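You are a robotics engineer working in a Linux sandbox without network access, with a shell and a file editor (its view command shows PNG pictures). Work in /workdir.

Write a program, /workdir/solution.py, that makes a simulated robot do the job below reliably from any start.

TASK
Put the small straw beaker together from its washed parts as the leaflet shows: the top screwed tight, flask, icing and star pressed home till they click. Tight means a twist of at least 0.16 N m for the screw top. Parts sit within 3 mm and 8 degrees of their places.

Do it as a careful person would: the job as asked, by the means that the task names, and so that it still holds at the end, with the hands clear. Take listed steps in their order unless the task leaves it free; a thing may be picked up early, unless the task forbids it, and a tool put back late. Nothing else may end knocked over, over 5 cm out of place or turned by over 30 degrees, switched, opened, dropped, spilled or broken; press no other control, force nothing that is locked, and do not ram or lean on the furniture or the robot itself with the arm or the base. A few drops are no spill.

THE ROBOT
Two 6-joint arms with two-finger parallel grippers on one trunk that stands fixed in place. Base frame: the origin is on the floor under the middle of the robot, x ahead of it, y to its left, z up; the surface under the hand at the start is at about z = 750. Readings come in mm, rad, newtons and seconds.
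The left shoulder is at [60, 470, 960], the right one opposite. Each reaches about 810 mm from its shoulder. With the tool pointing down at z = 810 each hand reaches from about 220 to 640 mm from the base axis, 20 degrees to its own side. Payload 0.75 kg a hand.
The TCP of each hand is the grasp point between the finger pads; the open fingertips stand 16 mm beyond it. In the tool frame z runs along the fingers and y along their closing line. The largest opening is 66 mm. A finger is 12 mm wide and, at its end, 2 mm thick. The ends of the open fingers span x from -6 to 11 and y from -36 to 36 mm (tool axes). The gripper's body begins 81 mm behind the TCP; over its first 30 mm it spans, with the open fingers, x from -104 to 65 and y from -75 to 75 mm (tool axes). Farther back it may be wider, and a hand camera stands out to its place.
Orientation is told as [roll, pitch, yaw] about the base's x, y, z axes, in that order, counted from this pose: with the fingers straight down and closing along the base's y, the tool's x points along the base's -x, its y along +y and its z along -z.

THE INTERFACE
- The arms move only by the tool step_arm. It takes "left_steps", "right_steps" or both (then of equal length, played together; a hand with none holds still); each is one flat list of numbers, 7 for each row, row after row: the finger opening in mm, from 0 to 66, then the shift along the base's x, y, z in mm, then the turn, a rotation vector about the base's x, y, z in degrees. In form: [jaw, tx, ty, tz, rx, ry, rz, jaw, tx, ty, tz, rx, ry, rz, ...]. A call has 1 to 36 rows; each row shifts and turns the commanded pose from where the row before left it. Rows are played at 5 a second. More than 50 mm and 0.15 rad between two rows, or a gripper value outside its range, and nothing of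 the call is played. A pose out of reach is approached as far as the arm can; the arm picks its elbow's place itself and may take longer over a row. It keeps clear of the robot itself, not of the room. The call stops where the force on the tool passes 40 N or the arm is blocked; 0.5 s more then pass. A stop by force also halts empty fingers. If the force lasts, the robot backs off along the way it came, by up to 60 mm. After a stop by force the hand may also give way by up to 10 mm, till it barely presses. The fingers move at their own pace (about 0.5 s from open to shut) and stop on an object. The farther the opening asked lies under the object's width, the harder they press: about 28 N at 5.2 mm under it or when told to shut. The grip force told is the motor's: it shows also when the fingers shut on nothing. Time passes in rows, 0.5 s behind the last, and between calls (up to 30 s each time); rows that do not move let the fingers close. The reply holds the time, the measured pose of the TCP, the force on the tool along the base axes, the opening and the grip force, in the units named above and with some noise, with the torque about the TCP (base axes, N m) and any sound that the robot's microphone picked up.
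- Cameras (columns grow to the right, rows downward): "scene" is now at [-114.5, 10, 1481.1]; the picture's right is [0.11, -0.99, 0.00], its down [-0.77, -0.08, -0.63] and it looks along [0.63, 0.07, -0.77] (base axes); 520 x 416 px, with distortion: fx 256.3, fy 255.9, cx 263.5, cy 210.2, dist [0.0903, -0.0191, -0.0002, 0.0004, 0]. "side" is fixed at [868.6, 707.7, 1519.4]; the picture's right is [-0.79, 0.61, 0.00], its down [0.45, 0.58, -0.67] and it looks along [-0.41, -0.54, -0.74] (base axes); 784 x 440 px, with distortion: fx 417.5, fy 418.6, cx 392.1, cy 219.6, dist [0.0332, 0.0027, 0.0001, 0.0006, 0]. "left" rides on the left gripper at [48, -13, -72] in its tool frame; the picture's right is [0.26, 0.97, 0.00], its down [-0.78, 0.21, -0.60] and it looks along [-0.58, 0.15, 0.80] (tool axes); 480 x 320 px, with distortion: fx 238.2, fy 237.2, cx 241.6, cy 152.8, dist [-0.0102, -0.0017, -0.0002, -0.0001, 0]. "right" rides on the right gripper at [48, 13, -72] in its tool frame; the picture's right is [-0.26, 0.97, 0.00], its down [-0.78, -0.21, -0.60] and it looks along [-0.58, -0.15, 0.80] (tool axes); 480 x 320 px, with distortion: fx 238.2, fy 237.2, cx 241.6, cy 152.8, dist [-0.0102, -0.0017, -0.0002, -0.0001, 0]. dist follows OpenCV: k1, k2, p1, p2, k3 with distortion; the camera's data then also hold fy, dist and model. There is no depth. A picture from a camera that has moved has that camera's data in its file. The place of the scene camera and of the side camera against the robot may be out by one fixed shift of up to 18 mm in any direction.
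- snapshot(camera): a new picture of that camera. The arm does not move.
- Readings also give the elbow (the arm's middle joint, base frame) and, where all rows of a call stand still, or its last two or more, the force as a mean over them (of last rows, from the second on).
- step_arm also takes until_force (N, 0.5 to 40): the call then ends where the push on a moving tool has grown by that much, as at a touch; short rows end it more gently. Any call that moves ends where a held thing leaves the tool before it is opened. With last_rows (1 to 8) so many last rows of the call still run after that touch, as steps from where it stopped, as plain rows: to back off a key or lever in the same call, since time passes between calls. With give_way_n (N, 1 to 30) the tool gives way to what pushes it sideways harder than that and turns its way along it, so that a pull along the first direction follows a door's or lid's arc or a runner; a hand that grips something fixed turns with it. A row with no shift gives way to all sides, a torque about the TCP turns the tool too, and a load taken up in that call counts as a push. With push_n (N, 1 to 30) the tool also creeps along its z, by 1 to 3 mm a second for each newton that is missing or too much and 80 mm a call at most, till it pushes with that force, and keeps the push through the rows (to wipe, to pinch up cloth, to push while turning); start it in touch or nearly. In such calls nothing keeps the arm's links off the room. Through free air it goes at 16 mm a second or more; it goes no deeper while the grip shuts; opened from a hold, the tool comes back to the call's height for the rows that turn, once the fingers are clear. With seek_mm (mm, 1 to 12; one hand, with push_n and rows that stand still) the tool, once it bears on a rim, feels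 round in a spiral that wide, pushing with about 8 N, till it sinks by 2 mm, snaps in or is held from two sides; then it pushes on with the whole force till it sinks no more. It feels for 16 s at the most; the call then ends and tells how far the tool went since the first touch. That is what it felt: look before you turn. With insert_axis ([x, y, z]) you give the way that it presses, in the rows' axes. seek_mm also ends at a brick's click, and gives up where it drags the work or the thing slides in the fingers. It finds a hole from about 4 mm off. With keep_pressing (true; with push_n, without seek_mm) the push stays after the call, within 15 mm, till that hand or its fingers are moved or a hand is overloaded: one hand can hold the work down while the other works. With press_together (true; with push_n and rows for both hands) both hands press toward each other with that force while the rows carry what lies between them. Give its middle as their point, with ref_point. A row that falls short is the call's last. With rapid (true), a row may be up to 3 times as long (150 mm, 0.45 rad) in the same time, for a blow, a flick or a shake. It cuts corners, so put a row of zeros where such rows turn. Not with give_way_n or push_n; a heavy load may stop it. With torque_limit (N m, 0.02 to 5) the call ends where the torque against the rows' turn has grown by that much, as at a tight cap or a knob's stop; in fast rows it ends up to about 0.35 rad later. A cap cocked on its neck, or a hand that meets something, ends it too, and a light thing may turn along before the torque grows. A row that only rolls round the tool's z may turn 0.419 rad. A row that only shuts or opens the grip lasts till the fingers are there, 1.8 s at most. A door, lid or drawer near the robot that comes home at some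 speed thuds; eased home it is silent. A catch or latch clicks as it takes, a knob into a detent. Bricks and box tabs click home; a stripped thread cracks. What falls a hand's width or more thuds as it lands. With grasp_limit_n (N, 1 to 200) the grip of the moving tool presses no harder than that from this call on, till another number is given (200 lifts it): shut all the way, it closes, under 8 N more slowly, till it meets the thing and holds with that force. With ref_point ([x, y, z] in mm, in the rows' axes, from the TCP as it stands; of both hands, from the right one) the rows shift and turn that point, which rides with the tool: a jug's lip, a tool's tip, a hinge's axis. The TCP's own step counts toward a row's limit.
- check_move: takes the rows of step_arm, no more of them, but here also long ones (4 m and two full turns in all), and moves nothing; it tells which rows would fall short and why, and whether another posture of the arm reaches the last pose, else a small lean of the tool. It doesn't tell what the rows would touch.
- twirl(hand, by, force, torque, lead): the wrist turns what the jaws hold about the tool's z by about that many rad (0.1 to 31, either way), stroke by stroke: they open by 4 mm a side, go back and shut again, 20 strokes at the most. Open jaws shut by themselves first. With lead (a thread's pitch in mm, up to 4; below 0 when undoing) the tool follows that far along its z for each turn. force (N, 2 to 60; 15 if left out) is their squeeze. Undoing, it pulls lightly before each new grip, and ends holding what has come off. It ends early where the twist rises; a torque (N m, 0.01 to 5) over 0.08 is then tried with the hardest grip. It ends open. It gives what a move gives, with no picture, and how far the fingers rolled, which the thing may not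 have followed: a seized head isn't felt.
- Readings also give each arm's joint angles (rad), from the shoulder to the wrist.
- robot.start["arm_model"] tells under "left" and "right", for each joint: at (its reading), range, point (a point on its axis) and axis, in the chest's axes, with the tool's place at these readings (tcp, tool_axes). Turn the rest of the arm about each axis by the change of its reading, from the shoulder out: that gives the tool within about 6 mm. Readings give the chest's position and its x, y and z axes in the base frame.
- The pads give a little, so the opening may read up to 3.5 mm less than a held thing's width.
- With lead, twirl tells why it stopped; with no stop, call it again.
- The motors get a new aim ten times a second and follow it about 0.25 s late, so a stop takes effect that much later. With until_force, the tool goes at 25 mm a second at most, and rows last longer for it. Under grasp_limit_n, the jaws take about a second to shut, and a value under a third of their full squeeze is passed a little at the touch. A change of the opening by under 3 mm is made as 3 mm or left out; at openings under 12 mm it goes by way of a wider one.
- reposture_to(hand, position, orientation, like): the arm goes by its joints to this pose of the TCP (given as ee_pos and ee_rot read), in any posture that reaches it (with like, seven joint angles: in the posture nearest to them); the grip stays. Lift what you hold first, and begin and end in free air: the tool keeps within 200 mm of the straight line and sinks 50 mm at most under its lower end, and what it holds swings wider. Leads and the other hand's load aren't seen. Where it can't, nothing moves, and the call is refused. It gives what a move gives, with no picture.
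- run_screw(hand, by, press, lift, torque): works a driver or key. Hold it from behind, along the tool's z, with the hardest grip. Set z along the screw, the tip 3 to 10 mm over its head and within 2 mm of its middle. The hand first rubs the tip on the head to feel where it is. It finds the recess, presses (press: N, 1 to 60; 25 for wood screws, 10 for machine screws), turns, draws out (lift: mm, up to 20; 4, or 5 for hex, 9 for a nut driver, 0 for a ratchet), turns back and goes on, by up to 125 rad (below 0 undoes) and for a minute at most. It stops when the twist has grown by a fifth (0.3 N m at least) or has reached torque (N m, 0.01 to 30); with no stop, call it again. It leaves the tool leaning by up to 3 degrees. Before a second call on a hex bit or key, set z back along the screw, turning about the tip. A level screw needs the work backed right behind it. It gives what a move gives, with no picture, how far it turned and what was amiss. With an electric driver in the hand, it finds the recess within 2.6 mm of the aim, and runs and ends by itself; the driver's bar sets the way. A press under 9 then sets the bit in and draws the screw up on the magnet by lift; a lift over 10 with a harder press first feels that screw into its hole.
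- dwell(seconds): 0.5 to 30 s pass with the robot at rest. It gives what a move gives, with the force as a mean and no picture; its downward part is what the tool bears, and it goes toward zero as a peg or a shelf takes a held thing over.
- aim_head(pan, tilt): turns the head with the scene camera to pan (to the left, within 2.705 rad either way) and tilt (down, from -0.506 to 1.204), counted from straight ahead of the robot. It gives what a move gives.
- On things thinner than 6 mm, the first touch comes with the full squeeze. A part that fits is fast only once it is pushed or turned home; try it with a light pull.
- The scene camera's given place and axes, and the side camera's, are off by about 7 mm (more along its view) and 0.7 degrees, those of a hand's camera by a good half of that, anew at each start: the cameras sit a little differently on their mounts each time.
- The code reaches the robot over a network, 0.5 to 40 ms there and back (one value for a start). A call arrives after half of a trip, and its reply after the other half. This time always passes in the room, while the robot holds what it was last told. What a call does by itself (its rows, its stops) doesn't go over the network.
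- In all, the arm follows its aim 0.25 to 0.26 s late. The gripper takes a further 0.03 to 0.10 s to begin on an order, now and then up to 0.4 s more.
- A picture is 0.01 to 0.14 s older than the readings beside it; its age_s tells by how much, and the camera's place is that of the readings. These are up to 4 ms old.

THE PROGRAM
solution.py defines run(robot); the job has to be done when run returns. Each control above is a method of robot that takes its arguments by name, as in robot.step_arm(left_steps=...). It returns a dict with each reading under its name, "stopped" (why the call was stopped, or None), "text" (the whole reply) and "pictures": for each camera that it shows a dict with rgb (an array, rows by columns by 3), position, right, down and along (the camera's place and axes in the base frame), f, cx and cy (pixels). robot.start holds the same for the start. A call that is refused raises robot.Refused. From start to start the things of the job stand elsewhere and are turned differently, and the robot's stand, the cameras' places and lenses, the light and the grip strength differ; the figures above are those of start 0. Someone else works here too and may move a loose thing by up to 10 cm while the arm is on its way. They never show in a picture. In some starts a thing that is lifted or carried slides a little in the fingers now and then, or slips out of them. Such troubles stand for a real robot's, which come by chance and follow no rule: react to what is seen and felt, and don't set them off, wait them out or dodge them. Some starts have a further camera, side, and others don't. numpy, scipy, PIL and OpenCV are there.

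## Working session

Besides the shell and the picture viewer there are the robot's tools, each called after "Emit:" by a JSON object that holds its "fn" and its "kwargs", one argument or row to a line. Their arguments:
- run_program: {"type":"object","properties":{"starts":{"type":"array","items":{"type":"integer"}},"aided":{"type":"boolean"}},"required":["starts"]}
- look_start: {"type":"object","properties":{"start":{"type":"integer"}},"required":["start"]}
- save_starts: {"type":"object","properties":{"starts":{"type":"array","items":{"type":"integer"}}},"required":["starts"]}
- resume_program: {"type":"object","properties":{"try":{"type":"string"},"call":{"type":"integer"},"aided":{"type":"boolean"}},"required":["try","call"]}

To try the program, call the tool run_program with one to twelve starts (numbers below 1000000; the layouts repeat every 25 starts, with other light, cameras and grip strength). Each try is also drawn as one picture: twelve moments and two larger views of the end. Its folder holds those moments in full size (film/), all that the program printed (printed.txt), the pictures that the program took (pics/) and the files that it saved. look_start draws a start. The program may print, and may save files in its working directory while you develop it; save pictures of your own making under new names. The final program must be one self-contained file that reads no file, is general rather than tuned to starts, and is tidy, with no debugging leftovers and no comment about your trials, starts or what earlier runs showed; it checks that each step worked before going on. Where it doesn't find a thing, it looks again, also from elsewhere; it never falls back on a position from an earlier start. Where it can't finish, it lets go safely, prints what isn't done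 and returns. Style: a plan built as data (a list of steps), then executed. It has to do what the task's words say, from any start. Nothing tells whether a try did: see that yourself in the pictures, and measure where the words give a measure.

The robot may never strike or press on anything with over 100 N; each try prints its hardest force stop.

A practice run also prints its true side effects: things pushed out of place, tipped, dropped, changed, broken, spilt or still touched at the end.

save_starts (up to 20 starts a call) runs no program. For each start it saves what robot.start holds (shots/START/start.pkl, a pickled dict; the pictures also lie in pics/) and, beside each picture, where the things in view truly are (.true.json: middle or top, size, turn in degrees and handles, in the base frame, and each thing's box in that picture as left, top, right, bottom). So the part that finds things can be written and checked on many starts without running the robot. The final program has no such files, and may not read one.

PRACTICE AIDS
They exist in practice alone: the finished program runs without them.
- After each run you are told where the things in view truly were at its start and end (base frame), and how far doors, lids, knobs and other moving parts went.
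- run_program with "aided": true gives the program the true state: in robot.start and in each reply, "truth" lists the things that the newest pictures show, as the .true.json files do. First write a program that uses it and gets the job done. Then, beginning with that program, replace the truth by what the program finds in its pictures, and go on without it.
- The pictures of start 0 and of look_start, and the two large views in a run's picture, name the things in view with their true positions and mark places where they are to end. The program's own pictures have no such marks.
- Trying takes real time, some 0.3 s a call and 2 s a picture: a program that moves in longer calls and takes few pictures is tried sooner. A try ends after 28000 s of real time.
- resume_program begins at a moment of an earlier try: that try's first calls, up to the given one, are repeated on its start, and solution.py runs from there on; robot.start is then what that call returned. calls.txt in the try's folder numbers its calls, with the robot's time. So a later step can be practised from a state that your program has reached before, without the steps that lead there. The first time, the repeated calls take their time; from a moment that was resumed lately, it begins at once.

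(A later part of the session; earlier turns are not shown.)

```bash
cd /workdir && sed -n 700,903p src/g_job.py
```

```text
        if move is None:
            raise Setback(f"no hand can press on the {step.part}")
        arm, upright = move.arm, frame(rotation=swing(body.pose[:3, 2], Z) @ body.pose[:3, :3])
        arm.jaw = OPEN
        self.travel(arm, arm.solve(shifted(body.pose @ inverse(move.hold.pose), 45 * Z)))
        self.measure_beaker(self.glance(arm), step.part)
        tool = shifted(upright, self.things[step.part].pose[:3, 3]) @ inverse(move.hold.pose)
        seated = shifted(tool, -(self.misfit(step)[0] + 3) * Z)
        arm.jaw = crown.width
        arm.glide(shifted(tool, 14 * Z), -Z, crown.pad, within=1)
        arm.glide(shifted(seated, -2 * Z), -Z, crown.pad, within=1.2, pace=5)
        arm.press(seated, crown.pad, 30 if step.finish == "click" else min(5 + 7 * self.presses, 20))
        self.presses += 1
        arm.glide(shifted(tool, 20 * Z), Z, crown.pad, within=3, pace=8, feel=20)
        arm.jaw = OPEN
        arm.follow([arm.raised(arm.aim, 35)], pace=15, rest=2)
        return arm

    def square_up(self, step):
        """Shuts the fingers round the seal and the flange under it, one way and across, to centre the one on the other."""
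        seat = apply(self.things[step.onto].pose, step.seat * Z)
        arm, first = min(itertools.product(self.arms, np.arange(0, 360, 15) * DEG), key=lambda way: sum(
            strain(way[0].solve(frame(seat + 40 * Z, tool_rotation(way[1] + across)))) for across in (0, np.pi / 2)))
        for yaw in (first, first + np.pi / 2):
            rotation = tool_rotation(yaw)
            arm.jaw = OPEN
            self.travel(arm, arm.solve(frame(seat + 55 * Z, rotation)))
            self.measure_beaker(self.glance(arm), step.part)
            seat = apply(self.things[step.onto].pose, step.seat * Z)
            tool = frame(seat - rotation @ [FINGER_MIDDLE, 0, FINGER_TIP - 3], rotation)
            arm.jaw = 60
            arm.glide(shifted(tool, 12 * Z), -Z, within=1.5)
            arm.glide(tool, -Z, within=1.2, pace=5)
            arm.set_jaw(0, 6)
            peek(self, OTHER[arm.hand], 'sq'); note(f"square {arm.posture.width}")  #dbg
            arm.set_jaw(54)
            arm.back_away()
        self.presses += 1
        return arm

    def screw(self, step):
        """One hand steadies the flask while the other, upright over the top, twirls it tight."""
        top, flask = self.things[step.part], self.things["flask"]
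        options = []
        for turner in self.arms:
            tools = [frame(apply(top.pose, TWIRL_HEIGHT * Z), tool_rotation(yaw * DEG)) for yaw in range(0, 360, 10)]
            tool = min(tools, key=lambda tool: strain(turner.solve(tool)))
            if strain(turner.solve(shifted(tool, 50 * Z))) < np.inf:
                sweep = [turner.cloud(turner.solve(tool) + roll * np.eye(6)[5]) for roll in np.linspace(-3, 3, 9)]
                move = best_grasp([self.other(turner)], flask, STEADYING, [*self.clouds("flask"), *sweep])
                if move:
                    options.append((move.cost + strain(turner.solve(tool)), turner, tool, move))
        if not options:
            raise Setback("the hands cannot get at the top and the flask together")
        _, turner, tool, move = min(options, key=lambda option: option[0])
        holder = move.arm
        note(f"screw {turner.hand} holder cost {move.cost:.1f} z {(flask.pose @ inverse(move.hold.pose))[:3, 2].round(2)} open {move.opening}")  #dbg
        turner.jaw = holder.jaw = OPEN
        self.travel(holder, holder.solve(backed_off(flask.pose @ inverse(move.hold.pose), 70)))
        holder.steadying = True
        self.travel(turner, turner.solve(shifted(tool, 50 * Z)))
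        self.measure_beaker(self.glance(holder), step.part)
        self.close_on(holder, steadied(self.things["flask"], flask.pose) @ inverse(move.hold.pose), move)
        self.measure_beaker(self.glance(turner), step.part)
        tool = frame(apply(self.things[step.part].pose, TWIRL_HEIGHT * Z), tool[:3, :3])
        turner.glide(shifted(tool, 20 * Z), -Z, within=0.8)
        for _ in range(6):
            turner.glide(tool, -Z, within=0.8, pace=6)
            reply = self.rig.call("twirl", hand=turner.hand, by=6.0, force=20, torque=0.3, lead=3)
            note(f"twirled {reply['stopped']} w {turner.posture.width} {turner.miss(tool, np.zeros(3), -Z)} F {turner.force} {holder.force} q {np.degrees(turner.joints).round()} T {reply[turner.hand + '_wrist_torque']}")  #dbg
            self.tight = "rose to the torque" in f"{reply['stopped']} {reply['text']}"
            turner.aim = turner.joints
            turner.set_jaw(OPEN)
            tool[:3, :3] = swing(turner.pose[:3, 2], -Z) @ turner.pose[:3, :3]
            if self.tight or reply["stopped"] and "nothing" not in reply["stopped"]:
                break
        turner.back_away()
        turner.settle()
        holder.set_jaw(OPEN)
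        holder.steadying = False
        holder.back_away()
        return turner

    def look_over(self, step):
        """Measures the finished beaker from two sides, wherever the step's part may have swung to."""
        point, part, before = self.things["top"].centre, PARTS[step.part], dict(self.things)
        views = self.look_at(self.nearest_free_arm(point), point, 40, (220, 270, 330))
        if self.measure_beaker(views)["beaker"] < 0.45:
            self.things = before
            self.find_beaker(views)
        guesses = [Body(part, self.things[step.part].pose @ frame(rotation=turn(angle * Z)), SEATED)
                   for angle in np.arange(0, part.symmetry - 0.1, 15 * DEG)]
        self.things[step.part] = max(guesses, key=lambda guess: fitted(views, guess, self.things.values()))
        if self.measure_beaker(views)[step.part] < 0.4:
            raise Setback(f"the {step.part} is not seen on the beaker")
        note(f"misfit line {step.part} {(self.out_of_line(step) / DEG).round(1)} " + " ".join(f"{n} {heading(self.things[n].pose[:, 0]) / DEG:.1f}/{DBG['truth'].get(n, {}).get('yaw')}" for n in ('collar', 'loop', 'star')))  #dbg

    def swing_round(self, step):
        """Shuts the fingers gently where the part's end belongs, which swings it round to there."""
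        def wanted():
            angle = np.clip(-self.out_of_line(step).mean(), -LONGEST_SWING, LONGEST_SWING)
            return self.things[step.part].pose @ frame(rotation=turn(angle * Z))

        def opened(arm, hold):
            tool = wanted() @ inverse(hold.pose)
            gap = min(room.gap(arm, arm.solve(backed_off(tool, distance)), OPEN) for distance in (0, 20, 60))
            return 8 / gap if gap > 1.5 else np.inf, None

        part, room = PARTS[step.part], Room(self.clouds())
        move = best_grasp(self.arms, Body(part, wanted()), part.ends, self.clouds(step.part), opened, upright=0)
        if move is None:
            raise Setback(f"no hand can turn the {step.part}")
        arm = move.arm
        note(f"pick swing {step.part} {arm.hand} cost {move.cost:.1f} lean {move.hold.lean} spin {move.hold.spin} at {move.hold.grip.height} {move.hold.grip.aside}")  #dbg
        arm.jaw = move.opening = OPEN
        self.travel(arm, arm.solve(backed_off(wanted() @ inverse(move.hold.pose), 60)))
        self.measure_beaker(self.glance(arm))
        pose = wanted()
        self.close_on(arm, pose @ inverse(move.hold.pose), move)
        peek(self, OTHER[arm.hand], 'swing'); peek(self, arm.hand, 'swing')  #dbg
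        self.things[step.part] = Body(part, pose)
        arm.set_jaw(OPEN)
        arm.back_away()

    def align(self, step):
        """One go at an alignment; ends with the part seen in line."""
        self.look_over(step)
        if np.abs(self.out_of_line(step)).max() > IN_LINE:
            self.swing_round(step)
            self.look_over(step)
        if np.abs(self.out_of_line(step)).max() > IN_LINE:
            raise Setback(f"the {step.part} is out of line")

    def done(self, step):
        finished = {"click": self.rig.clicks > 0 or self.presses > 2, "screw": self.tight}
        return self.seated(step) and finished.get(step.finish, True)

    def carry_out(self, step):
        """One go at a step, from wherever its part is now; ends with the part checked in its place."""
        if not self.things:
            self.survey()
            save_state(self, "surveyed")  #dbg
        if step.part not in self.things and not any(arm.held for arm in self.arms):
            self.search(step)
        if not self.threaded(step) or self.presses > 2 and not self.seated(step):
            self.put_on(step)
        if self.threaded(step) and not self.done(step) and step.onto:
            arm = {"screw": self.screw, "square": self.square_up}.get(step.finish, self.press_home)(step)
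            self.inspect(step, self.glance(arm))
        if not self.done(step):
            raise Setback(f"the {step.part} is not home")
        if step.finish == "click" and not self.rig.clicks:
            print(f"{step.part}: it is pressed down to its seat, but no click was heard")
        self.built[step.part] = self.built.get(step.onto, 0) + step.seat

    def recover(self, setback):
        """Gets the hands out of whatever they were in the middle of."""
        for arm in self.arms:
            arm.steadying = False
            if arm.held and (isinstance(setback, Slip) and setback.arm is arm or arm.posture.width < 0.8):
                self.last_seen[arm.held.part.name] = arm.held_pose
                arm.held = None
        for arm in sorted(self.arms, key=lambda arm: arm.pose[2, 2]):
            if Room(self.clouds()).gap(arm, arm.joints, arm.posture.width, arm.load) < 15:
                if arm.held:
                    self.lift(arm)
                else:
                    arm.set_jaw(min(arm.posture.width + 12, OPEN))
                    arm.back_away()
            arm.settle()

    def achieve(self, step):
        """Takes the step, again if need be; tells whether it was done."""
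        for _ in range(ATTEMPTS):
            try:
                if self.setback:
                    setback, self.setback = self.setback, None
                    self.recover(setback)
                (self.align if isinstance(step, Alignment) else self.carry_out)(step)
                return True
            except (Setback, np.linalg.LinAlgError) as setback:
                print(f"{step.part}: {setback}")
                note(f"SETBACK {step.part}: {setback}"); save_state(self, f"setback{DBG['calls']}")  #dbg
                self.setback = setback
        return False

    def withdraw(self):
        """Lays down whatever is still held and takes the hands away."""
        for arm in self.arms:
            try:
                if arm.held:
                    self.set_down(arm)
                arm.jaw = arm.jaw if arm.held else OPEN
                self.park(arm)
            except Setback as setback:
                print(f"the {arm.hand} hand stays where it is: {setback}")


def run(robot):
    job = Job(robot)
    left = list(itertools.dropwhile(job.achieve, PLAN))
    job.withdraw()
    names = [f"{'lining up' if isinstance(step, Alignment) else 'fitting'} the {step.part}" for step in left]
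    print("Not done: " + ", ".join(names) if left else "The beaker is put together.")
```

```bash
cd /workdir && cat src/e_motion.py
```

```text
# ---------------------------------------------------------------- moving the arms

JOINT_STIFFNESS = np.array([60, 350, 300, 15, 55, 15]) * 1000.0
JOINT_PLAY = np.array([7, 20, 12, 4, 2, 8]) / 1000.0
LEAST_SLACK = np.array([0.1, 0.05, 0.1, 0.1, 0.1, 0.1])
LINK_RADIUS = 45.0
PLATFORM_EDGE, PLATFORM_TOP = 186.0, 837.0
PARKED = {hand: joints_for(hand, frame((270, 440 * SIDE[hand], 1020), tool_rotation(-0.3 * SIDE[hand], 0.2))) for hand in HANDS}


class Setback(Exception):
    """Something did not go as planned; the step is taken again from a fresh look."""


class Slip(Setback):
    """What the fingers held has left them."""

    def __init__(self, message, arm):
        super().__init__(message)
        self.arm = arm


def strain(joints):
    """How awkward a posture is: next to a limit, stretched out, or with the wrist nearly straight."""
    if joints is None:
        return np.inf
    slack = np.minimum(joints - JOINT_LOW, JOINT_HIGH - joints)
    slack[1], slack[2], slack[4] = min(slack[1], joints[1] + 0.9), min(slack[2], joints[2] - 0.4), min(slack[4], joints[4] - 0.1)
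    if (slack < LEAST_SLACK).any():
        return np.inf
    return 0.03 * (slack ** -2.0).sum() + 0.15 * joints[3] ** 2 + 0.03 * joints[5] ** 2


def sag(joints):
    """How far the arm's weight bends its joints."""
    return np.array([0, 0.015, 0.01, 0, 0, 0])


def way_in(tool):
    """The direction in which a hand comes to its grasp: along its own axis, but steeper if that leans little."""
    return unit(tool[:3, 2] * [1, 1, 1.6])


def backed_off(tool, distance):
    return shifted(tool, -distance * way_in(tool))


def finger_distance(points, opening):
    """About how far points in the tool's frame are from the fingers."""
    x, y, z = points.T
    back, side = FINGER_TIP - z, np.abs(y) - opening / 2
    beyond = np.array([np.maximum(-back, back - 98),
                       np.maximum(-side, np.maximum(0.92 * (side - 1.8 - 0.44 * back), side - 28)),
                       np.maximum(np.maximum(0.94 * (-2.5 - 0.36 * back - x), 0.97 * (x - 9 - 0.24 * back)), np.abs(x) - 29)])
    return np.linalg.norm(np.maximum(beyond, 0), axis=0) + np.minimum(beyond.max(0), 0)


def box_distance(points):
    beyond = np.abs(points[:, None] - HAND_BOXES.mean(1)) - np.diff(HAND_BOXES, axis=1)[:, 0] / 2
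    return (np.linalg.norm(np.maximum(beyond, 0), axis=2) + np.minimum(beyond.max(2), 0)).min(1)


def link_distance(points, start, end):
    along = np.clip((points - start) @ (end - start) / ((end - start) @ (end - start)), 0, 1)
    return np.linalg.norm(points - start - along[:, None] * (end - start), axis=1) - LINK_RADIUS


def hand_corners(opening):
    tips = [(x, y * (opening / 2 + 1.8), FINGER_TIP) for x in (-2.5, 9) for y in (-1, 1)]
    knuckles = [(x, y * (opening / 2 + 28), -44) for x in (-29, 29) for y in (-1, 1)]
    return np.vstack([tips, knuckles, HAND_PIECES[0].mesh.vertices])


def headroom(points):
    """How high the lowest of the points is over the table or the robot's platform."""
    over_platform = np.maximum(points[:, 2] - PLATFORM_TOP, points[:, 0] - PLATFORM_EDGE)
    return min(points[:, 2].min() - TABLE, over_platform.min())


class Room:
    """Points of everything that an arm has to keep clear of."""
    CELL, FAR = 24.0, 40.0

    def __init__(self, clouds):
        self.points = np.vstack([*clouds, (0, 0, -1000)])
        cells, self.cell_of = np.unique(np.round(self.points / self.CELL), axis=0, return_inverse=True)
        self.cells, self.tree = cells * self.CELL, cKDTree(self.points)

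    def gap(self, arm, joints, opening, load=None):
        """The least distance of the hand, the forearm and a load in the tool's frame from the points."""
        tool, elbow, wrist = arm.links(joints)

        def distance(points):
            local = apply(inverse(tool), points)
            bulky = np.minimum(box_distance(local), link_distance(points, elbow, wrist))
            return np.minimum(finger_distance(local, opening), bulky - np.clip(0.65 * bulky, 0, 6))

        rough = distance(self.cells)
        near = self.points[(rough < min(rough.min() + self.CELL, self.FAR) + self.CELL)[self.cell_of.ravel()]]
        gap = min(distance(near).min(initial=self.FAR), headroom(apply(tool, hand_corners(opening))))
        if load is not None:
            carried = apply(tool, load)
            gap = min(gap, headroom(carried), self.tree.query(carried, distance_upper_bound=self.FAR)[0].min())
        return gap

    def hides(self, eye, point, spare):
        """Whether something stands between the eye and the last stretch before the point."""
        ray = point + np.arange(spare, np.linalg.norm(eye - point), 6)[:, None] * unit(eye - point)
        return self.tree.query(ray, distance_upper_bound=10)[0].min(initial=10) < 10 or headroom(ray) < 25


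class Arm:
    """One arm: its calibration, what it was last told, and what it holds."""

    def __init__(self, rig, hand):
        self.rig, self.hand = rig, hand
        self.calibration = Calibration(hand)
        self.aim, self.slack, self.jaw = self.joints, np.zeros(6), OPEN
        self.way, self.drag = np.zeros(3), 0.0
        self.held = self.hold = None
        self.steadying = False

    @property
    def posture(self):
        reading, hand = self.rig.reading, self.hand
        rotation = Rotation.from_euler("xyz", reading[f"{hand}_ee_rot"]).as_matrix() @ TOOL_DOWN
        return Posture(frame(reading[f"{hand}_ee_pos"], rotation), np.delete(reading[f"{hand}_joint angles"], 2),
                       reading[f"{hand}_width"])

    @property
    def joints(self):
        posture = self.posture
        exact = joints_for(self.hand, posture.pose)
        return exact if exact is not None and np.abs(exact - posture.joints).max() < 0.03 else posture.joints

    @property
    def pose(self):
        return self.calibration.tool(self.posture)

    @property
    def force(self):
        return np.array(self.rig.reading[f"{self.hand}_ft_force"])

    @property
    def held_pose(self):
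        return self.pose @ self.held.pose

    @property
    def load(self):
        return None if self.held is None else apply(self.held.pose, self.held.part.sparse)

    def links(self, joints):
        tool, elbow, wrist = forward(self.hand, joints + self.calibration.zeros())
        base = self.calibration.base()
        return base @ tool, apply(base, elbow), apply(base, wrist)

    def solve(self, pose):
        joints = joints_for(self.hand, inverse(self.calibration.base()) @ pose)
        return None if joints is None else joints - self.calibration.zeros()

    def cloud(self, joints=None):
        """Points of the hand, its load and the forearm, as the other arm has to respect them."""
        tool, elbow, wrist = self.links(self.joints if joints is None else joints)
        pieces = [HAND_PIECES[side].sparse + side * self.posture.width / 2 * Y for side in (-1, 0, 1)]
        pieces += [] if self.held is None else [self.load]
        girth = LINK_RADIUS * np.vstack([np.eye(3), -np.eye(3)])
        return np.vstack([apply(tool, np.vstack(pieces)), *(np.linspace(elbow, wrist, 12) + out for out in girth)])

    def follow(self, postures, pace=40.0, rest=0, **options):
        """Moves by the joints through the postures, at most pace mm a row."""
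        poses = [forward(self.hand, self.aim)[0]]
        for start, end in zip([self.aim, *postures], postures):
            probes = [forward(self.hand, joints)[0] for joints in np.linspace(start, end, 9)]
            need = max(max(np.linalg.norm(b[:3, 3] - a[:3, 3]) / pace,
                           np.linalg.norm(rotvec_of(b[:3, :3] @ a[:3, :3].T)) / 0.14) for a, b in zip(probes, probes[1:]))
            count = int(max(8 * need, np.abs(end - start).max() / 0.16)) + 1
            poses += [forward(self.hand, joints)[0] for joints in np.linspace(start, end, count + 1)[1:]]
            self.aim, self.slack = end, np.clip(self.slack + end - start, -JOINT_PLAY / 2, JOINT_PLAY / 2)
        poses += poses[-1:] * rest
        rows = [[self.jaw, *(b - a)[:3, 3], *rotvec_of(b[:3, :3] @ a[:3, :3].T) / DEG] for a, b in zip(poses, poses[1:])]
        for first in range(0, len(rows), 36):
            steps = {f"{self.hand}_steps": np.ravel(rows[first:first + 36]).tolist()}
            reply = self.rig.call("step_arm", **steps, **options)
            if reply["stopped"]:
                self.aim = self.joints
                message = f"the {self.hand} arm was stopped: {reply['stopped']}"
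                raise Slip(message, self) if "left the tool" in message else Setback(message)

    def settle(self):
        """Tells the arm outright the pose that it stands in, so that later rows count from a known one."""
        joints = self.joints
        pose = forward(self.hand, joints - sag(joints))[0]
        self.rig.call("reposture_to", hand=self.hand, position=pose[:3, 3].tolist(), like=np.insert(joints, 2, 0).tolist(),
                      orientation=Rotation.from_matrix(pose[:3, :3] @ TOOL_DOWN).as_euler("xyz").tolist())
        self.aim = joints - sag(joints)

    def set_jaw(self, opening, squeeze=200):
        self.jaw = float(opening)
        self.follow([], rest=3, grasp_limit_n=squeeze)

    def nudge(self, point, shift, twist=np.zeros(3), push=np.zeros(3)):
        """Shifts the aim, turns it about a point of the tool and adds a push there, taking up the joints' play."""
        aim = self.links(self.aim)[0]
        rotation = turn(twist) @ aim[:3, :3]
        joints = self.solve(frame(apply(aim, point) + shift - rotation @ point, rotation))
        if joints is None or np.abs(joints - self.aim).max() > 0.6:
            raise Setback(f"the {self.hand} arm is at the end of its reach")
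        levers = [apply(self.links(self.aim + 1e-4 * joint)[0], point) - apply(aim, point) for joint in np.eye(6)]
        change = joints - self.aim + 1e4 * np.dot(levers, push) / JOINT_STIFFNESS
        play = (np.sign(change) * JOINT_PLAY / 2 - self.slack) * np.minimum(np.abs(change) / 0.002, 1)
        self.follow([self.aim + change + play], pace=20)

    def miss(self, goal, point, way):
        """How far the point still has to go along the way, how far it is off that line, and the turn to make."""
        pose = self.pose
        miss = apply(goal, point) - apply(pose, point)
        twist = rotvec_of(goal[:3, :3] @ pose[:3, :3].T)
        return miss @ way, miss - (miss @ way) * way, twist * (np.linalg.norm(twist) > 0.7 * DEG)

    def glide(self, goal, way, point=np.zeros(3), within=1.5, pace=20.0, feel=7.0):
        """Steers a point of the tool along a line to the goal; gives the distance left if it met something.

        That is where the push has grown by feel over the drag of the joints, as last felt going this way.
        """
        if way @ self.way < 0.95:
            self.way, self.drag = way, -self.force @ way + 8
        stalled = False
        for _ in range(60):
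            ahead, aside, twist = self.miss(goal, point, way)
            off = np.linalg.norm(aside)
            note(f"   glide ahead {ahead:.1f} off {np.round(aside, 1)} twist {np.linalg.norm(twist) / DEG:.1f} push {-self.force @ way:.1f}")  #dbg
            if ahead < 0.7 and off < within:
                break
            step = np.clip(0.7 * (ahead - 1), 1.0, pace)
            if stalled:
                self.nudge(point, step * way)
            else:
                step *= ahead >= 0.7 and off < within + 0.25 * ahead
                self.nudge(point, 0.7 * aside + step * way, 0.5 * twist)
            left, push = self.miss(goal, point, way)[0], -self.force @ way
            stalled = step > 0 and left > 0.7 and ahead - left < 0.3 * step
            freely = ahead - left > max(0.7 * step, 0.8)
            if push > self.drag + feel * (1 + freely):
                self.nudge(point, -0.5 * step * way)
                note(f"   met at {left:.1f} push {push:.1f} free {self.drag:.1f}")  #dbg
                return max(left, 0.1)
            if freely:
                self.drag = min(push, self.drag + 1)
        return 0.0

    def press(self, goal, point, force):
        """Pushes a point of the tool straight down, ever harder, till a click, a slip past the goal or that force."""
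        start, added = self.force[2], 0
        while added < 2 * force and self.force[2] < min(start + force, 33) and not self.rig.clicks:
            ahead, aside, twist = self.miss(goal, point, -Z)
            if ahead < -5:
                break
            self.nudge(point, 0.5 * aside, 0.4 * twist, -3 * Z)
            added += 3
            note(f"   press {added} left {self.miss(goal, point, -Z)[0]:.1f} off {np.round(aside, 1)} force {self.force}")  #dbg
        self.nudge(point, np.zeros(3), push=np.clip(self.force[2] - start, 0, added) * Z)

    def back_away(self):
        """Draws the fingers out the way that they would come in."""
        tool = self.pose
        self.glide(backed_off(tool, 22), -way_in(tool), np.array([FINGER_MIDDLE, 0, FINGER_TIP]), within=4, pace=8, feel=20)
        joints = self.solve(backed_off(tool, 60))
        self.follow([self.raised(self.aim, 30) if strain(joints) == np.inf else joints - sag(joints)], pace=15, rest=1)

    def raised(self, joints, height):
        """A posture with the tool higher, and nearer to the shoulder if need be."""
        pose = self.links(joints)[0]
        inward = unit((SHOULDER[self.hand] - pose[:3, 3]) * [1, 1, 0])
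        for pull in (0, 0.3, 0.7):
            higher = self.solve(shifted(pose, height * (Z + pull * inward)))
            if strain(higher) < np.inf and np.abs(higher - joints).max() < 1.2:
                return higher
        return joints - height / 500 * np.eye(6)[1]

    def route(self, goal, room):
        """Postures that lead to the goal clear of the room, and well above the table between the ends."""
        ends, load, opening = [self.joints, goal], self.load, self.posture.width
        extent = hand_corners(opening) if load is None else np.vstack([hand_corners(opening), load])
        tools = [self.links(joints)[0] for joints in ends]
        gaps = np.array([room.gap(self, joints, opening, load) for joints in ends])
        heights = np.array([headroom(apply(tool, extent)) for tool in tools])

        def clear(start, end):
            count = int(np.abs(end - start) @ [30, 30, 25, 10, 12, 6]) + 2
            for share in np.random.default_rng(0).permutation(np.linspace(0, 1, count)):
                joints = start + share * (end - start)
                tool = self.links(joints)[0]
                away = np.array([(tool - near)[:3, 3] for near in tools])
                floor = min(100, *(heights - 6 + 0.5 * np.linalg.norm(away[:, :2], axis=1)))
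                margin = min(22, *(gaps - 3 + 0.12 * np.linalg.norm(away, axis=1)))
                if headroom(apply(tool, extent)) < floor or room.gap(self, joints, opening, load) < margin:
                    return False
            return True

        if clear(*ends):
            return [goal]
        random, trees = np.random.default_rng(0), [[[end]] for end in ends]
        for attempt in range(500):
            mine, theirs, scale = trees[attempt % 2], trees[1 - attempt % 2], min(attempt / 40, 1)
            path = mine[int(len(mine) * random.random() ** 2)]
            stop = self.raised(path[-1], random.uniform(40 - 40 * scale, 110))
            stop = stop + scale * (random.uniform(0, 0.5) * (PARKED[self.hand] - stop) * (random.random(6) < 0.6)
                                   + random.normal(size=6) * [0.08, 0.06, 0.1, 0.1, 0.1, 0.2])
            if strain(stop) < np.inf and clear(path[-1], stop):
                mine.append([*path, stop])
                for rest in sorted(theirs, key=lambda rest: np.abs(rest[-1] - stop).sum())[:2]:
                    if clear(stop, rest[-1]):
                        return shortened([*path, stop, *rest[::-1]][::1 - attempt % 2 * 2], clear)
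        return None


def shortened(path, clear):
    """The stops after the path's start, without those that can be passed by."""
    if len(path) == 1:
        return []
    farthest = next(k for k in range(len(path) - 1, 0, -1) if k == 1 or clear(path[0], path[k]))
    return [path[farthest], *shortened(path[farthest:], clear)]


class Rig:
    """The robot, its latest readings and what it has heard."""

    def __init__(self, robot):
        self.robot, self.reading, self.clicks = robot, robot.start, 0
        self.arms = {hand: Arm(self, hand) for hand in HANDS}
        for hand, arm in self.arms.items():
            view = self.view(hand, robot.start)
            arm.calibration.told_mount = inverse(arm.posture.pose) @ view.told
            calibrate_mount(view)

    def call(self, control, **arguments):
        try:
            self.reading = getattr(self.robot, control)(**arguments)
        except self.robot.Refused as refusal:
            for arm in self.arms.values():
                arm.aim = arm.joints
            raise Setback(f"{control} was refused: {refusal}") from refusal
        self.listen(self.reading)
        log_reply(self.reading, self, arguments)  #dbg
        return self.reading

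    def listen(self, reply):
        self.clicks += any(line.startswith("heard") and ("click" in line or "snap" in line) for line in reply["text"].splitlines())

    def view(self, hand, reply=None):
        reply = reply or self.robot.snapshot(camera=hand)
        self.listen(reply)
        log_view(self, hand, reply)  #dbg
        return View(hand, reply["pictures"][hand], {name: arm.posture for name, arm in self.arms.items()},
                    {name: arm.calibration for name, arm in self.arms.items()})
```

```bash
cd /workdir && cat src/d_find.py && sed -n 1,170p src/b_parts.py
```

```text
# ---------------------------------------------------------------- finding things

WHOLE_TABLE = ((200, -560), (860, 800))
UNSETTLED = (15, 15, 5, 12 * DEG, 12 * DEG, 15 * DEG)
RACKED = (3, 3, 0.5, DEG, DEG, 3 * DEG)
LANDMARKS = ("band", "top", "icing", "sieve", "seal")


def background(level, hidden):
    """The level round each pixel: a wide median that hidden pixels do not sway."""
    small = cv2.resize(level, None, fx=0.25, fy=0.25, interpolation=cv2.INTER_AREA)
    low, span = small.min(), np.ptp(small) + 1e-3
    steps = np.where(hidden[::4, ::4], np.indices(small.shape).sum(0) % 2, (small - low) / span) * 255
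    return cv2.resize(cv2.medianBlur(steps.astype(np.uint8), 41) * (span / 255) + low, level.shape[::-1])


class Evidence:
    """How much each pixel of a view looks like a part, where nothing known is in the picture."""

    def __init__(self, view, part, known=()):
        self.view, self.camera = view, view.camera()
        hidden = cv2.dilate(view.mask(*view.hands, *known), np.ones((5, 5))) > 0
        if part.colour is None:
            level = cv2.GaussianBlur(part.stands_out(view.rgb), None, 1)
            looks = np.clip((level - background(level, hidden)) / 0.35, 0, 1)
        else:
            looks = likeness(view.rgb, part)
        self.map = np.dstack([looks * ~hidden, ~hidden]).astype(np.float32)

    def at(self, points):
        """The likeness and the visibility of points, both weighted by how large they are seen."""
        seen = apply(inverse(self.camera), points).astype(np.float32)
        pixels = self.view.project(seen).astype(np.float32)
        size = (seen[..., 2:] > 30) * (300 / np.maximum(seen[..., 2:], 250)) ** 2
        return cv2.remap(self.map, pixels, None, cv2.INTER_LINEAR) * size


def middle_of(part):
    return part.sparse.mean(0)


def resting(part, tilt, yaw, floor):
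    """The part's pose as it rests on a floor, with its middle over the origin."""
    rotation = turn(yaw * Z) @ turn(tilt * DEG * X)
    return frame([*-(rotation @ middle_of(part))[:2], floor - (part.mesh.vertices @ rotation[2]).min()], rotation)


def likely_spots(evidence, part, area, floor, count):
    """The points of the area over which the pictures show the most of the part's looks."""
    height = apply(resting(part, part.rests[0], 0, floor), [0, 0, part.rim[1]] if part.rim else middle_of(part))[2]
    grid = np.stack(np.meshgrid(*(np.arange(low, high, 4.0) for low, high in zip(*area)), height), -1)[:, :, 0]
    total = sum(each.at(grid) for each in evidence)
    if part.rim:
        off = np.hypot(*np.mgrid[-14:15, -14:15]) * 4 - part.rim[0]
        narrow, wide = (np.exp(-(off / width) ** 2) for width in (4, 12))
        share = cv2.filter2D(total[..., 0] / (total[..., 1] + 0.15), -1, narrow / narrow.sum() - 0.9 * wide / wide.sum())
    else:
        total = cv2.GaussianBlur(total, None, part.mesh.radius / 9)
        share = total[..., 0] / (total[..., 1] + 0.15)
    peaks = (share >= cv2.dilate(share, np.ones((15, 15)))) & (share > 0.02)
    return grid[peaks][np.argsort(-share[peaks])[:count]] * [1, 1, 0]


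def likely_poses(evidence, part, spot, floor, tilts):
    """For each way to lie, the poses near the spot that cover most of the part's looks, as (share, pose)."""
    points = part.sparse[np.random.default_rng(0).permutation(len(part.sparse))[:70]]
    steps = [0] if part.rim else np.linspace(-0.6, 0.6, 11) * part.mesh.radius
    shifts = spot + np.array([(x, y, 0) for x in steps for y in steps])
    evidence = [each for each in evidence if each.at(shifts[None] + floor * Z)[..., 1].any()]
    found = []
    for tilt in tilts if evidence else ():
        period = 2 * np.pi if tilt % 180 else part.symmetry
        poses = [resting(part, tilt, yaw, floor) for yaw in np.arange(0, period + 0.01, 10 * DEG)]
        clouds = np.vstack([apply(pose, points) + shifts[:, None] for pose in poses])
        total = sum(each.at(clouds) for each in evidence).mean(1).reshape(len(poses), -1, 2)
        share = total[..., 0] / (total[..., 1] + 0.1)
        merit = share * np.sqrt(total[..., 1])
        best = merit.max(1).argmax()
        for k in {best, (best + 18) % 36 if period > np.pi else best}:
            found.append((share[k, merit[k].argmax()], shifted(poses[k], shifts[merit[k].argmax()])))
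    return found


def floors_under(part, spot, board):
    """The heights that a part may rest at there, and how flat it may lie on them."""
    beyond = (np.abs(apply(inverse(board.pose), spot)[:2]) - BOARD_HALF).max() if board else np.inf
    if beyond > part.mesh.radius + 15:
        return [TABLE], [RESTING]
    return [TABLE] * bool(beyond > -25) + [TABLE + BOARD_THICKNESS] * bool(beyond < 25), [RESTING, UNSETTLED]


def fitted(views, body, others, reaches=(14, 8, 4, 2)):
    """Fits the body from a rough guess; gives the share of its outline that is borne out."""
    seeing = [view for view in views if view.shows(body)]
    return support(refine(seeing, [body], others, reaches, moving_views=False), body, doubt=20) if seeing else 0


def locate(views, part, things, area=WHOLE_TABLE):
    """Finds a part that lies loose, among the things known so far; None where nothing fits."""
    others = [body for body in things.values() if body.part is not part]
    masked = [body for body in others if part.colour is None or not (body.part.clear or body.part.name == "board")]
    evidence = [Evidence(view, part, masked) for view in views]
    tried = [(0.0, 0.0, None)]

    def attempt(share, pose, spread):
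        body = Body(part, pose, spread)
        tried.append((fitted(views, body, others) - 0.06 * (spread is UNSETTLED), share, body))
        tried.sort(key=lambda entry: -entry[0])
        note(f"    guess {part.name} share {share:.2f} support {[e[0] for e in tried if e[2] is body][0]:.2f} at {body.centre.round()} axis {body.pose[:3, 2].round(2)}")  #dbg

    for spot in likely_spots(evidence, part, area, TABLE, 5):
        floors, spreads = floors_under(part, spot, things.get("board"))
        guesses = sorted((guess for floor in floors for guess in likely_poses(evidence, part, spot, floor, part.rests)),
                         key=lambda guess: -guess[0])
        for share, pose in guesses[:5]:
            if share > max(0.1, 0.7 * guesses[0][0]):
                for spread in spreads:
                    attempt(share, pose, spread)
        if tried[0][0] > 0.6:
            return tried[0][2]
    random = np.random.default_rng(0)
    for _ in range(24):
        agreed, share, body = tried[0]
        if 0.2 < agreed < 0.6 and UNSETTLED in floors_under(part, body.centre, things.get("board"))[1]:
            jolted = body.anew(UNSETTLED)
            jolted.x[:6] = random.normal(size=6) * [3, 3, 3, 0.25, 0.25, 0.25]
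            attempt(share, jolted.pose, UNSETTLED)
    agreed, share, body = tried[0]
    return body if agreed > (0.33 if part.colour and share > 0.3 else 0.48) else None


def sweep(terms, low, high):
    """The pose on the table, with x, y and yaw within bounds, that best suits the terms: (evidence, points, weights)."""
    random = np.random.default_rng(0)
    tries = random.uniform(low, high, (20000, 3))
    for spread in (20, 10, 4, 0):
        merit = 0
        for evidence, points, weights in terms:
            flat = (points[:, :2] @ [1, 1j]) * np.exp(1j * tries[:, 2:]) + tries[:, :2] @ [[1], [1j]]
            placed = np.dstack([flat.real, flat.imag, 0 * flat.real + points[:, 2] + TABLE])
            total = sum(each.at(placed) for each in evidence)
            merit = merit + ((total[..., 0] - 0.2 * total[..., 1]) / (total[..., 1] + 0.2)) @ weights
        best = tries[np.argsort(-merit)[:40]]
        tries = np.repeat(best, 50, 0) + spread * random.normal(size=(2000, 3)) * [1, 1, 0.006]
    return frame([*best[0, :2], TABLE], turn(best[0, 2] * Z))


def locate_board(views):
    """The board, as a bright oblong with the colours of the racked parts in their places."""
    part = PARTS["board"]
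    edge = np.array([(x, y) for x in (-1, -0.4, 0.4, 1) for y in (-1, 0, 1) if abs(x) == 1 or y])
    points = np.vstack([np.c_[edge * (BOARD_HALF + out), np.full(len(edge), height)] for out, height in ((-14, 8), (16, 0))])
    terms = [([Evidence(view, part) for view in views], points, np.repeat([1, -1], len(edge)))]
    for name in ON_BOARD:
        cloud = apply(ON_BOARD[name], PARTS[name].sparse)
        cloud = np.random.default_rng(0).permutation(cloud[cloud[:, 2] > 55 * (name == "straw")])[:8]
        terms.append(([Evidence(view, PARTS[name]) for view in views], cloud, np.ones(len(cloud))))
    body = Body(part, sweep(terms, (*WHOLE_TABLE[0], -np.pi), (*WHOLE_TABLE[1], np.pi)))
    agreed = fitted(views, body, [])
    note(f"    board {body.centre} {agreed:.2f}")  #dbg
    return body if agreed > 0.35 else None


def locate_racked(views, name, things):
    """A part in its own place on the board; None if it is not there."""
    body = Body(PARTS[name], things["board"].pose @ ON_BOARD[name], RACKED)
    return body if fitted(views, body, [other for other in things.values() if other.part is not body.part]) > 0.3 else None


def locate_leaflet(views, things):
    """The leaflet, as the pose that has the most brightness on its sheet and the least next to it."""
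    part = PARTS["leaflet"]
    across, up = np.array([(x, s) for x in (-235, -190, -60, 60, 190, 235) for s in (-25, 20, 150, 280)]).T
    points = np.c_[across, np.where(up > 0, 0.485, 1) * up, np.maximum(0.875 * up, 0)]
    terms = [([Evidence(view, part, things.values()) for view in views], points, np.where((np.abs(across) < 210) & (up > 0), 1, -1))]
    body = Body(part, sweep(terms, (400, -400, -2.4), (850, 700, -0.7)))
    agreed = fitted(views, body, list(things.values()))
    note(f"    leaflet {body.centre} {agreed:.2f}")  #dbg
    return body if agreed > 0.3 else None


def rough_calibration(views):
    """Finds the round, coloured parts in each view alone and brings the arms to agree on where they stand."""
    matches, bodies = [], []
    for part in (PARTS[name] for name in LANDMARKS):
        floor = TABLE + ON_BOARD.get(part.name, np.eye(4))[2, 3]
        sightings = []
        for view in views:
            evidence = [Evidence(view, part)]
            for spot in likely_spots(evidence, part, WHOLE_TABLE, floor, 2):
                for _, pose in likely_poses(evidence, part, spot, floor, [0]):
                    body = Body(part, pose, (20, 20, 8, 3 * DEG, 3 * DEG, 1e-3))
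                    found = refine([view], [body], [], (10, 5, 2), moving_views=False)
                    if support(found, body, doubt=12) > 0.45:
                        sightings.append((pose[:3, 3] * [1, 1, 0], found[0]))
        if sightings:
            groups = [{id(m.view): (spot, m) for spot, m in sightings[::-1] if np.linalg.norm(spot - middle) < 55}.values()
                      for middle, _ in sightings]
            spots, group = zip(*max(groups, key=lambda group: sum(m.agreed().sum() for _, m in group)))
            bodies.append(Body(part, shifted(resting(part, 0, 0, floor), np.mean(spots, 0)), (30, 30, *RESTING[2:5], 1e-3)))
            matches += [replace(m, body=bodies[-1]) for m in group]
            note(f"  landmark {part.name} {len(group)} of {len(sightings)} {[views.index(m.view) for m in group]}")  #dbg
    matches += [match(view, finger, [], 3) for view in views for finger in view.fingers]
    for tolerance in (30, 10, 4, 1.5):
        adjust(matches, [*views[0].calibrations.values(), *bodies], tolerance)
    calibrate(views, bodies, (10, 5, 3))


def calibrate(views, bodies, reaches, others=()):
    """Fits the arms' calibrations and the bodies to all views together."""
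    for reach in reaches:
        matches = [match(view, body, [*bodies, *others], reach) for view in views for body in bodies if view.shows(body)]
        matches += [match(view, finger, [], 3) for view in views for finger in view.fingers]
        adjust(matches, [*views[0].calibrations.values(), *bodies, *views], max(reach / 3, 0.5))
    return matches


def find_things(views):
    """Everything that the views show on the table; calibrates the arms on the way."""
    rough_calibration(views)
    things = {}

    def add(name, body):
        if body:
            things[name] = body

    add("board", locate_board(views))
    add("leaflet", locate_leaflet(views, things))
    for name in ON_BOARD if "board" in things else ():
        add(name, locate_racked(views, name, things))
    for names in (("band", "top", "icing", "sieve"), ("collar", "star", "flask", "boot", *ON_BOARD)):
        for name in names:
            add(name, things.get(name) or locate(views, PARTS[name], things))
        bodies = [body for name, body in things.items() if name != "leaflet"]
        matches = calibrate(views, bodies, (6, 3, 2), [body for body in things.values() if body not in bodies])
    note("survey " + " ".join(f"{name} {support(matches, body):.2f}" for name, body in things.items()))  #dbg
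    return things


# ---------------------------------------------------------------- the things of the job


@dataclass
class Grip:
    """Where the fingers meet a part: at a height, aside along its x and across along its y, with their tips depth beyond.

    They close across its axis, from any of the spins round it and leans from it (in degrees), unless canted about its y.
    closing moves the point along the closing line, to take a wall; corner moves it across the fingertip.
    """
    height: float
    width: float
    depth: float
    squeeze: float
    spins: tuple = tuple(range(0, 360, 10))
    aside: float = 0.0
    across: float = 0.0
    closing: float = 0.0
    leans: tuple = tuple(range(-170, 181, 10))
    corner: float = 0.0
    cant: float = 0.0
    cost: float = 0.0

    @property
    def pad(self):
        return np.array([FINGER_MIDDLE + self.corner, 0, FINGER_TIP - self.depth])


@dataclass
class Part:
    """A thing's shape about its own axis, z, and how it looks, lies and may be held.

    grips are good for fitting it, shifting ones only for moving it about on the table, ends for swinging it
    round its axis, and the crown for pressing it down.
    """
    name: str
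    mesh: Mesh
    colour: complex = None
    stands_out: callable = None
    rests: tuple = (0,)
    grips: tuple = ()
    shifting: tuple = ()
    ends: tuple = ()
    crown: Grip = None
    symmetry: float = 0.0
    clear: bool = False
    soft: bool = False
    rim: tuple = None
    trusted: callable = lambda points: np.ones(len(points), bool)

    def __post_init__(self):
        self.cloud = self.mesh.cloud(max(2.0, self.mesh.radius / 30))
        self.sparse = self.mesh.cloud(max(5.0, self.mesh.radius / 9))


def chroma(rgb):
    """Hue and saturation as one complex number."""
    red, green, blue = np.moveaxis(np.asarray(rgb, np.float32), -1, 0)
    light = (red + green + blue) / 3 + 15
    return (red - (green + blue) / 2) / light + 0.866j * (green - blue) / light


def brightness(rgb):
    return np.log(rgb.sum(-1) + 30)


def darkness(rgb):
    return -brightness(rgb)


def blueness(rgb):
    return 2.5 * (np.log(rgb[..., 2] + 15) - np.log(rgb[..., 0] + 15))


def finger_mesh(side):
    sections = [(17.8, -1.6, 8.4, 0, 1.5), (-32, -19.1, 18.2, 4.6, 23.3), (-44, -29, 29, 5, 28), (-58, -29, 29, 5, 28)]
    return Mesh(skin([[(back, side * inner, z), (front, side * inner, z), (front, side * outer, z),
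                       (back, side * outer, z)] for z, back, front, inner, outer in sections]))


def collar_mesh():
    handle = np.array([(30, 1), (49.5, -0.3), (56.2, -6.5), (61.8, -26), (61.4, -32.2), (54.8, -46.8), (50.5, -56)])
    return Mesh(ring(21.5, 28, 0, 4.8), tube(handle, 4.2), tube(handle * [-1, 1], 4.2))


def icing_mesh():
    angles = np.arange(40) * np.pi / 20
    profile = [(4, 0, 0), (24.4, 0, 0.6), (26.2, 1.9, 0.6), (26.2, 9, 0.6), (21.7, 14.8, 0.4), (10, 17, 0), (4, 17.5, 0)]
    return Mesh(skin([np.c_[(r + wave * np.cos(8 * angles))[:, None] * np.c_[np.cos(angles), np.sin(angles)],
                            np.full(40, z)] for r, z, wave in profile], closed=True))


def star_mesh():
    angles, radii = np.arange(10) * np.pi / 5, np.tile([20, 12.1], 5)
    faces = [np.c_[radii * np.sin(angles), np.full(10, y), 37.5 + radii * np.cos(angles)] for y in (-5.3, 5.3)]
    return Mesh(skin(faces), ring(4.2, 7.5, 0, 26.6))


def board_mesh():
    return Mesh(box((-130, -75, 0), (130, 75, 8)), ring(4.5, 8, 7, 55, (95, 45)),
                box((-101, -64, 7), (-89, -16, 22)), lathe([(15, 21), (15, 26.5)], False, (-95, -40)),
                box((-41, -46, 7), (36, -34, 22)), lathe([(8, 21), (8, 26.5)], False, (-25, -40)),
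                lathe([(23, 7), (23, 76), (20, 76), (20, 82)], False, (-35, 35)),
                lathe([(3, 7), (3, 28)], False, (95, -40), 12))


def leaflet_mesh():
    return Mesh(skin([[(x, 0, 0), (x, 147, 265), (x, 149, 264), (x, 2, 0)] for x in (-210, 210)]))


def crown(height, opening, spins=Grip.spins):
    """Fingertips that far apart, just over a face at that height that they can press on."""
    return Grip(height + 3, opening, 0, 0, spins, leans=(0, 10, 20, 30))


FINE = tuple(range(-175, 181, 5))
ALONG, ACROSS, NEARLY_ACROSS = (90, 270), (0, 180), (0, 15, 30, 150, 165, 180, 195, 210, 330, 345)
PARTS = {part.name: part for part in [
    Part("boot", Mesh(lathe([(28, 0), (32, 0), (36, 35.3), (28, 35.3)])), stands_out=brightness,
         grips=[Grip(28, 8, 6, 10, closing=31.5)], soft=True, rim=(32, 35.3)),
    Part("flask", Mesh(lathe([(25.8, 0), (25.8, 107.5), (20.3, 108.6), (20.3, 133), (17.5, 133), (17.5, 113)], False)),
         stands_out=blueness, rests=(90, 0), grips=[Grip(75, 52, 12, 40), Grip(92, 52, 12, 40, cost=1)],
         shifting=[Grip(height, 52, 12, 40, cost=1) for height in (20, 50)], crown=crown(133, 36.5), clear=True),
    Part("band", Mesh(ring(27, 30, 0, 31.6)), chroma((170, 150, 25)), rests=(0, 90),
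         grips=[Grip(29, 3, 3, 20, closing=28.5)], crown=crown(31.6, 55)),
    Part("collar", collar_mesh(), chroma((215, 115, 160)), rests=(0, 68, 180), symmetry=np.pi,
         grips=[Grip(2.4, 56, 5, 15, NEARLY_ACROSS), Grip(2.4, 56, 5, 20, (45, 60, 120, 135, 225, 240, 300, 315), cost=1)],
         shifting=[Grip(height, 8.4, depth, 25, spins, side * aside, cost=5 - depth / 2) for side in (-1, 1) for depth in (6, 3)
                   for height, aside, spins in ((-29, 61.6, range(0, 360, 20)), (0.2, 42, ACROSS))],
         ends=[Grip(height, 8.4, 10, 6, spins, side * aside, cost=cost) for side in (-1, 1)
               for height, aside, spins, cost in ((-6.5, 56.2, ACROSS, 0), (-29, 61.6, ACROSS, 0), (-29, 61.6, NEARLY_ACROSS, 2))],
         crown=crown(4.8, 47, NEARLY_ACROSS)),
    Part("sieve", Mesh(lathe([(14.6, 0), (16.1, 2.8), (16.1, 95.8), (20.4, 95.8), (20.4, 97.6), (16.3, 97.6),
                              (16.3, 101), (14.4, 101), (14.4, 80)], False)),
         chroma((190, 45, 40)), rests=(0, 87, 180), grips=[Grip(96.7, 41, 3, 12)], crown=crown(97.6, 35)),
    Part("seal", Mesh(ring(16.9, 20.4, 0, 4.8)), chroma((45, 100, 185)),
         grips=[Grip(8.2, 3.5, 0, 200, spins, closing=19.3, leans=(30,), corner=4.1, cost=cost)
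                for spins, cost in (((-8, 0, 8, 172, 180, 188), 0), (Grip.spins, 6))]),
    Part("top", Mesh(lathe([(22, 0), (27.1, 0), (27.1, 27.4), (8.8, 27.4), (8.8, 39), (4, 39), (4, 24), (22, 24)])),
         chroma((135, 75, 42)), rests=(0, 90, 155), grips=[Grip(17, 54, 8, 20)]),
    Part("straw", Mesh(lathe([(3.5, 0), (3.5, 106.5), (7.3, 106.5), (7.3, 109.7), (3.5, 109.7), (3.5, 139)],
                             False, sides=20)),
         chroma((180, 100, 22)), rests=(88,), grips=[Grip(126, 7, 5, 8), Grip(126, 7, 2, 8, cost=1), Grip(126, 7, 0, 8, cost=3)], crown=crown(109.7, 10),
         soft=True),
    Part("loop", Mesh(ring(10, 15, 0, 4.2), ring(11, 15, 0, 4.2, (48, 0)), box((12, -5, 0.01), (35.5, 5, 4.19))),
         chroma((135, 90, 190)), symmetry=2 * np.pi, crown=crown(4.2, 23, ACROSS), soft=True,
         grips=[Grip(2.1, 30, 4, 10, ACROSS, aside=48), Grip(2.6, 30, 1.4, 10, ACROSS, aside=48, cost=2)],
         ends=[Grip(2.1, 30, 8, 5, NEARLY_ACROSS, aside=48)]),
    Part("icing", icing_mesh(), chroma((110, 190, 175)), rests=(0, 180), symmetry=np.pi / 4,
         grips=[Grip(5.5, 52, 3.5, 40)], crown=crown(17.2, 16)),
    Part("star", star_mesh(), chroma((215, 115, 160)), rests=(93,), symmetry=np.pi,
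         grips=[Grip(42, 40, depth, 40, ALONG, cost=(3 - depth) / 2) for depth in (3, 1.5, 0)], crown=crown(55.6, 19, ALONG),
         shifting=[Grip(height, width, depth, 20, ALONG, leans=FINE, cant=cant, cost=2.5 - depth / 2 + dearer)
                   for height, width, cants, dearer in ((38, 40, range(-40, 41, 10), 0), (38, 40, (-57, -50, 50, 57), 1),
                                                        (11, 15, [0], 0), (29, 58, range(70, 111, 10), 1))
                   for cant in cants for depth in (2.5, 0)]),
    Part("board", board_mesh(), stands_out=brightness, symmetry=2 * np.pi, shifting=[Grip(62, 46, 12, 40, aside=-35, across=35)]),
    Part("leaflet", leaflet_mesh(), stands_out=brightness, symmetry=2 * np.pi),
]}
BOARD_HALF, BOARD_THICKNESS = np.array([130, 75]), 8
ON_BOARD = {"seal": frame((-95, -40, 22)), "loop": frame((-25, -40, 22)), "straw": frame((95, 45, 8))}

FINGER_TIP, FINGER_MIDDLE = 17.8, 3.4
HAND_BOXES = np.array([[(-37, -75, -125), (37, 75, -81)], [(30, -35, -115), (65, 35, -78)],
                       [(-105, -35, -190), (0, 35, -86)], [(-35, -40, -235), (35, 40, -111)]], float)
HAND_PIECES = {side: Part("finger", finger_mesh(side), stands_out=darkness, trusted=lambda points: points[:, 2] > -20)
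               for side in (-1, 1)}
HAND_PIECES[0] = Part("gripper", Mesh(*(box(*corners) for corners in HAND_BOXES)))
```

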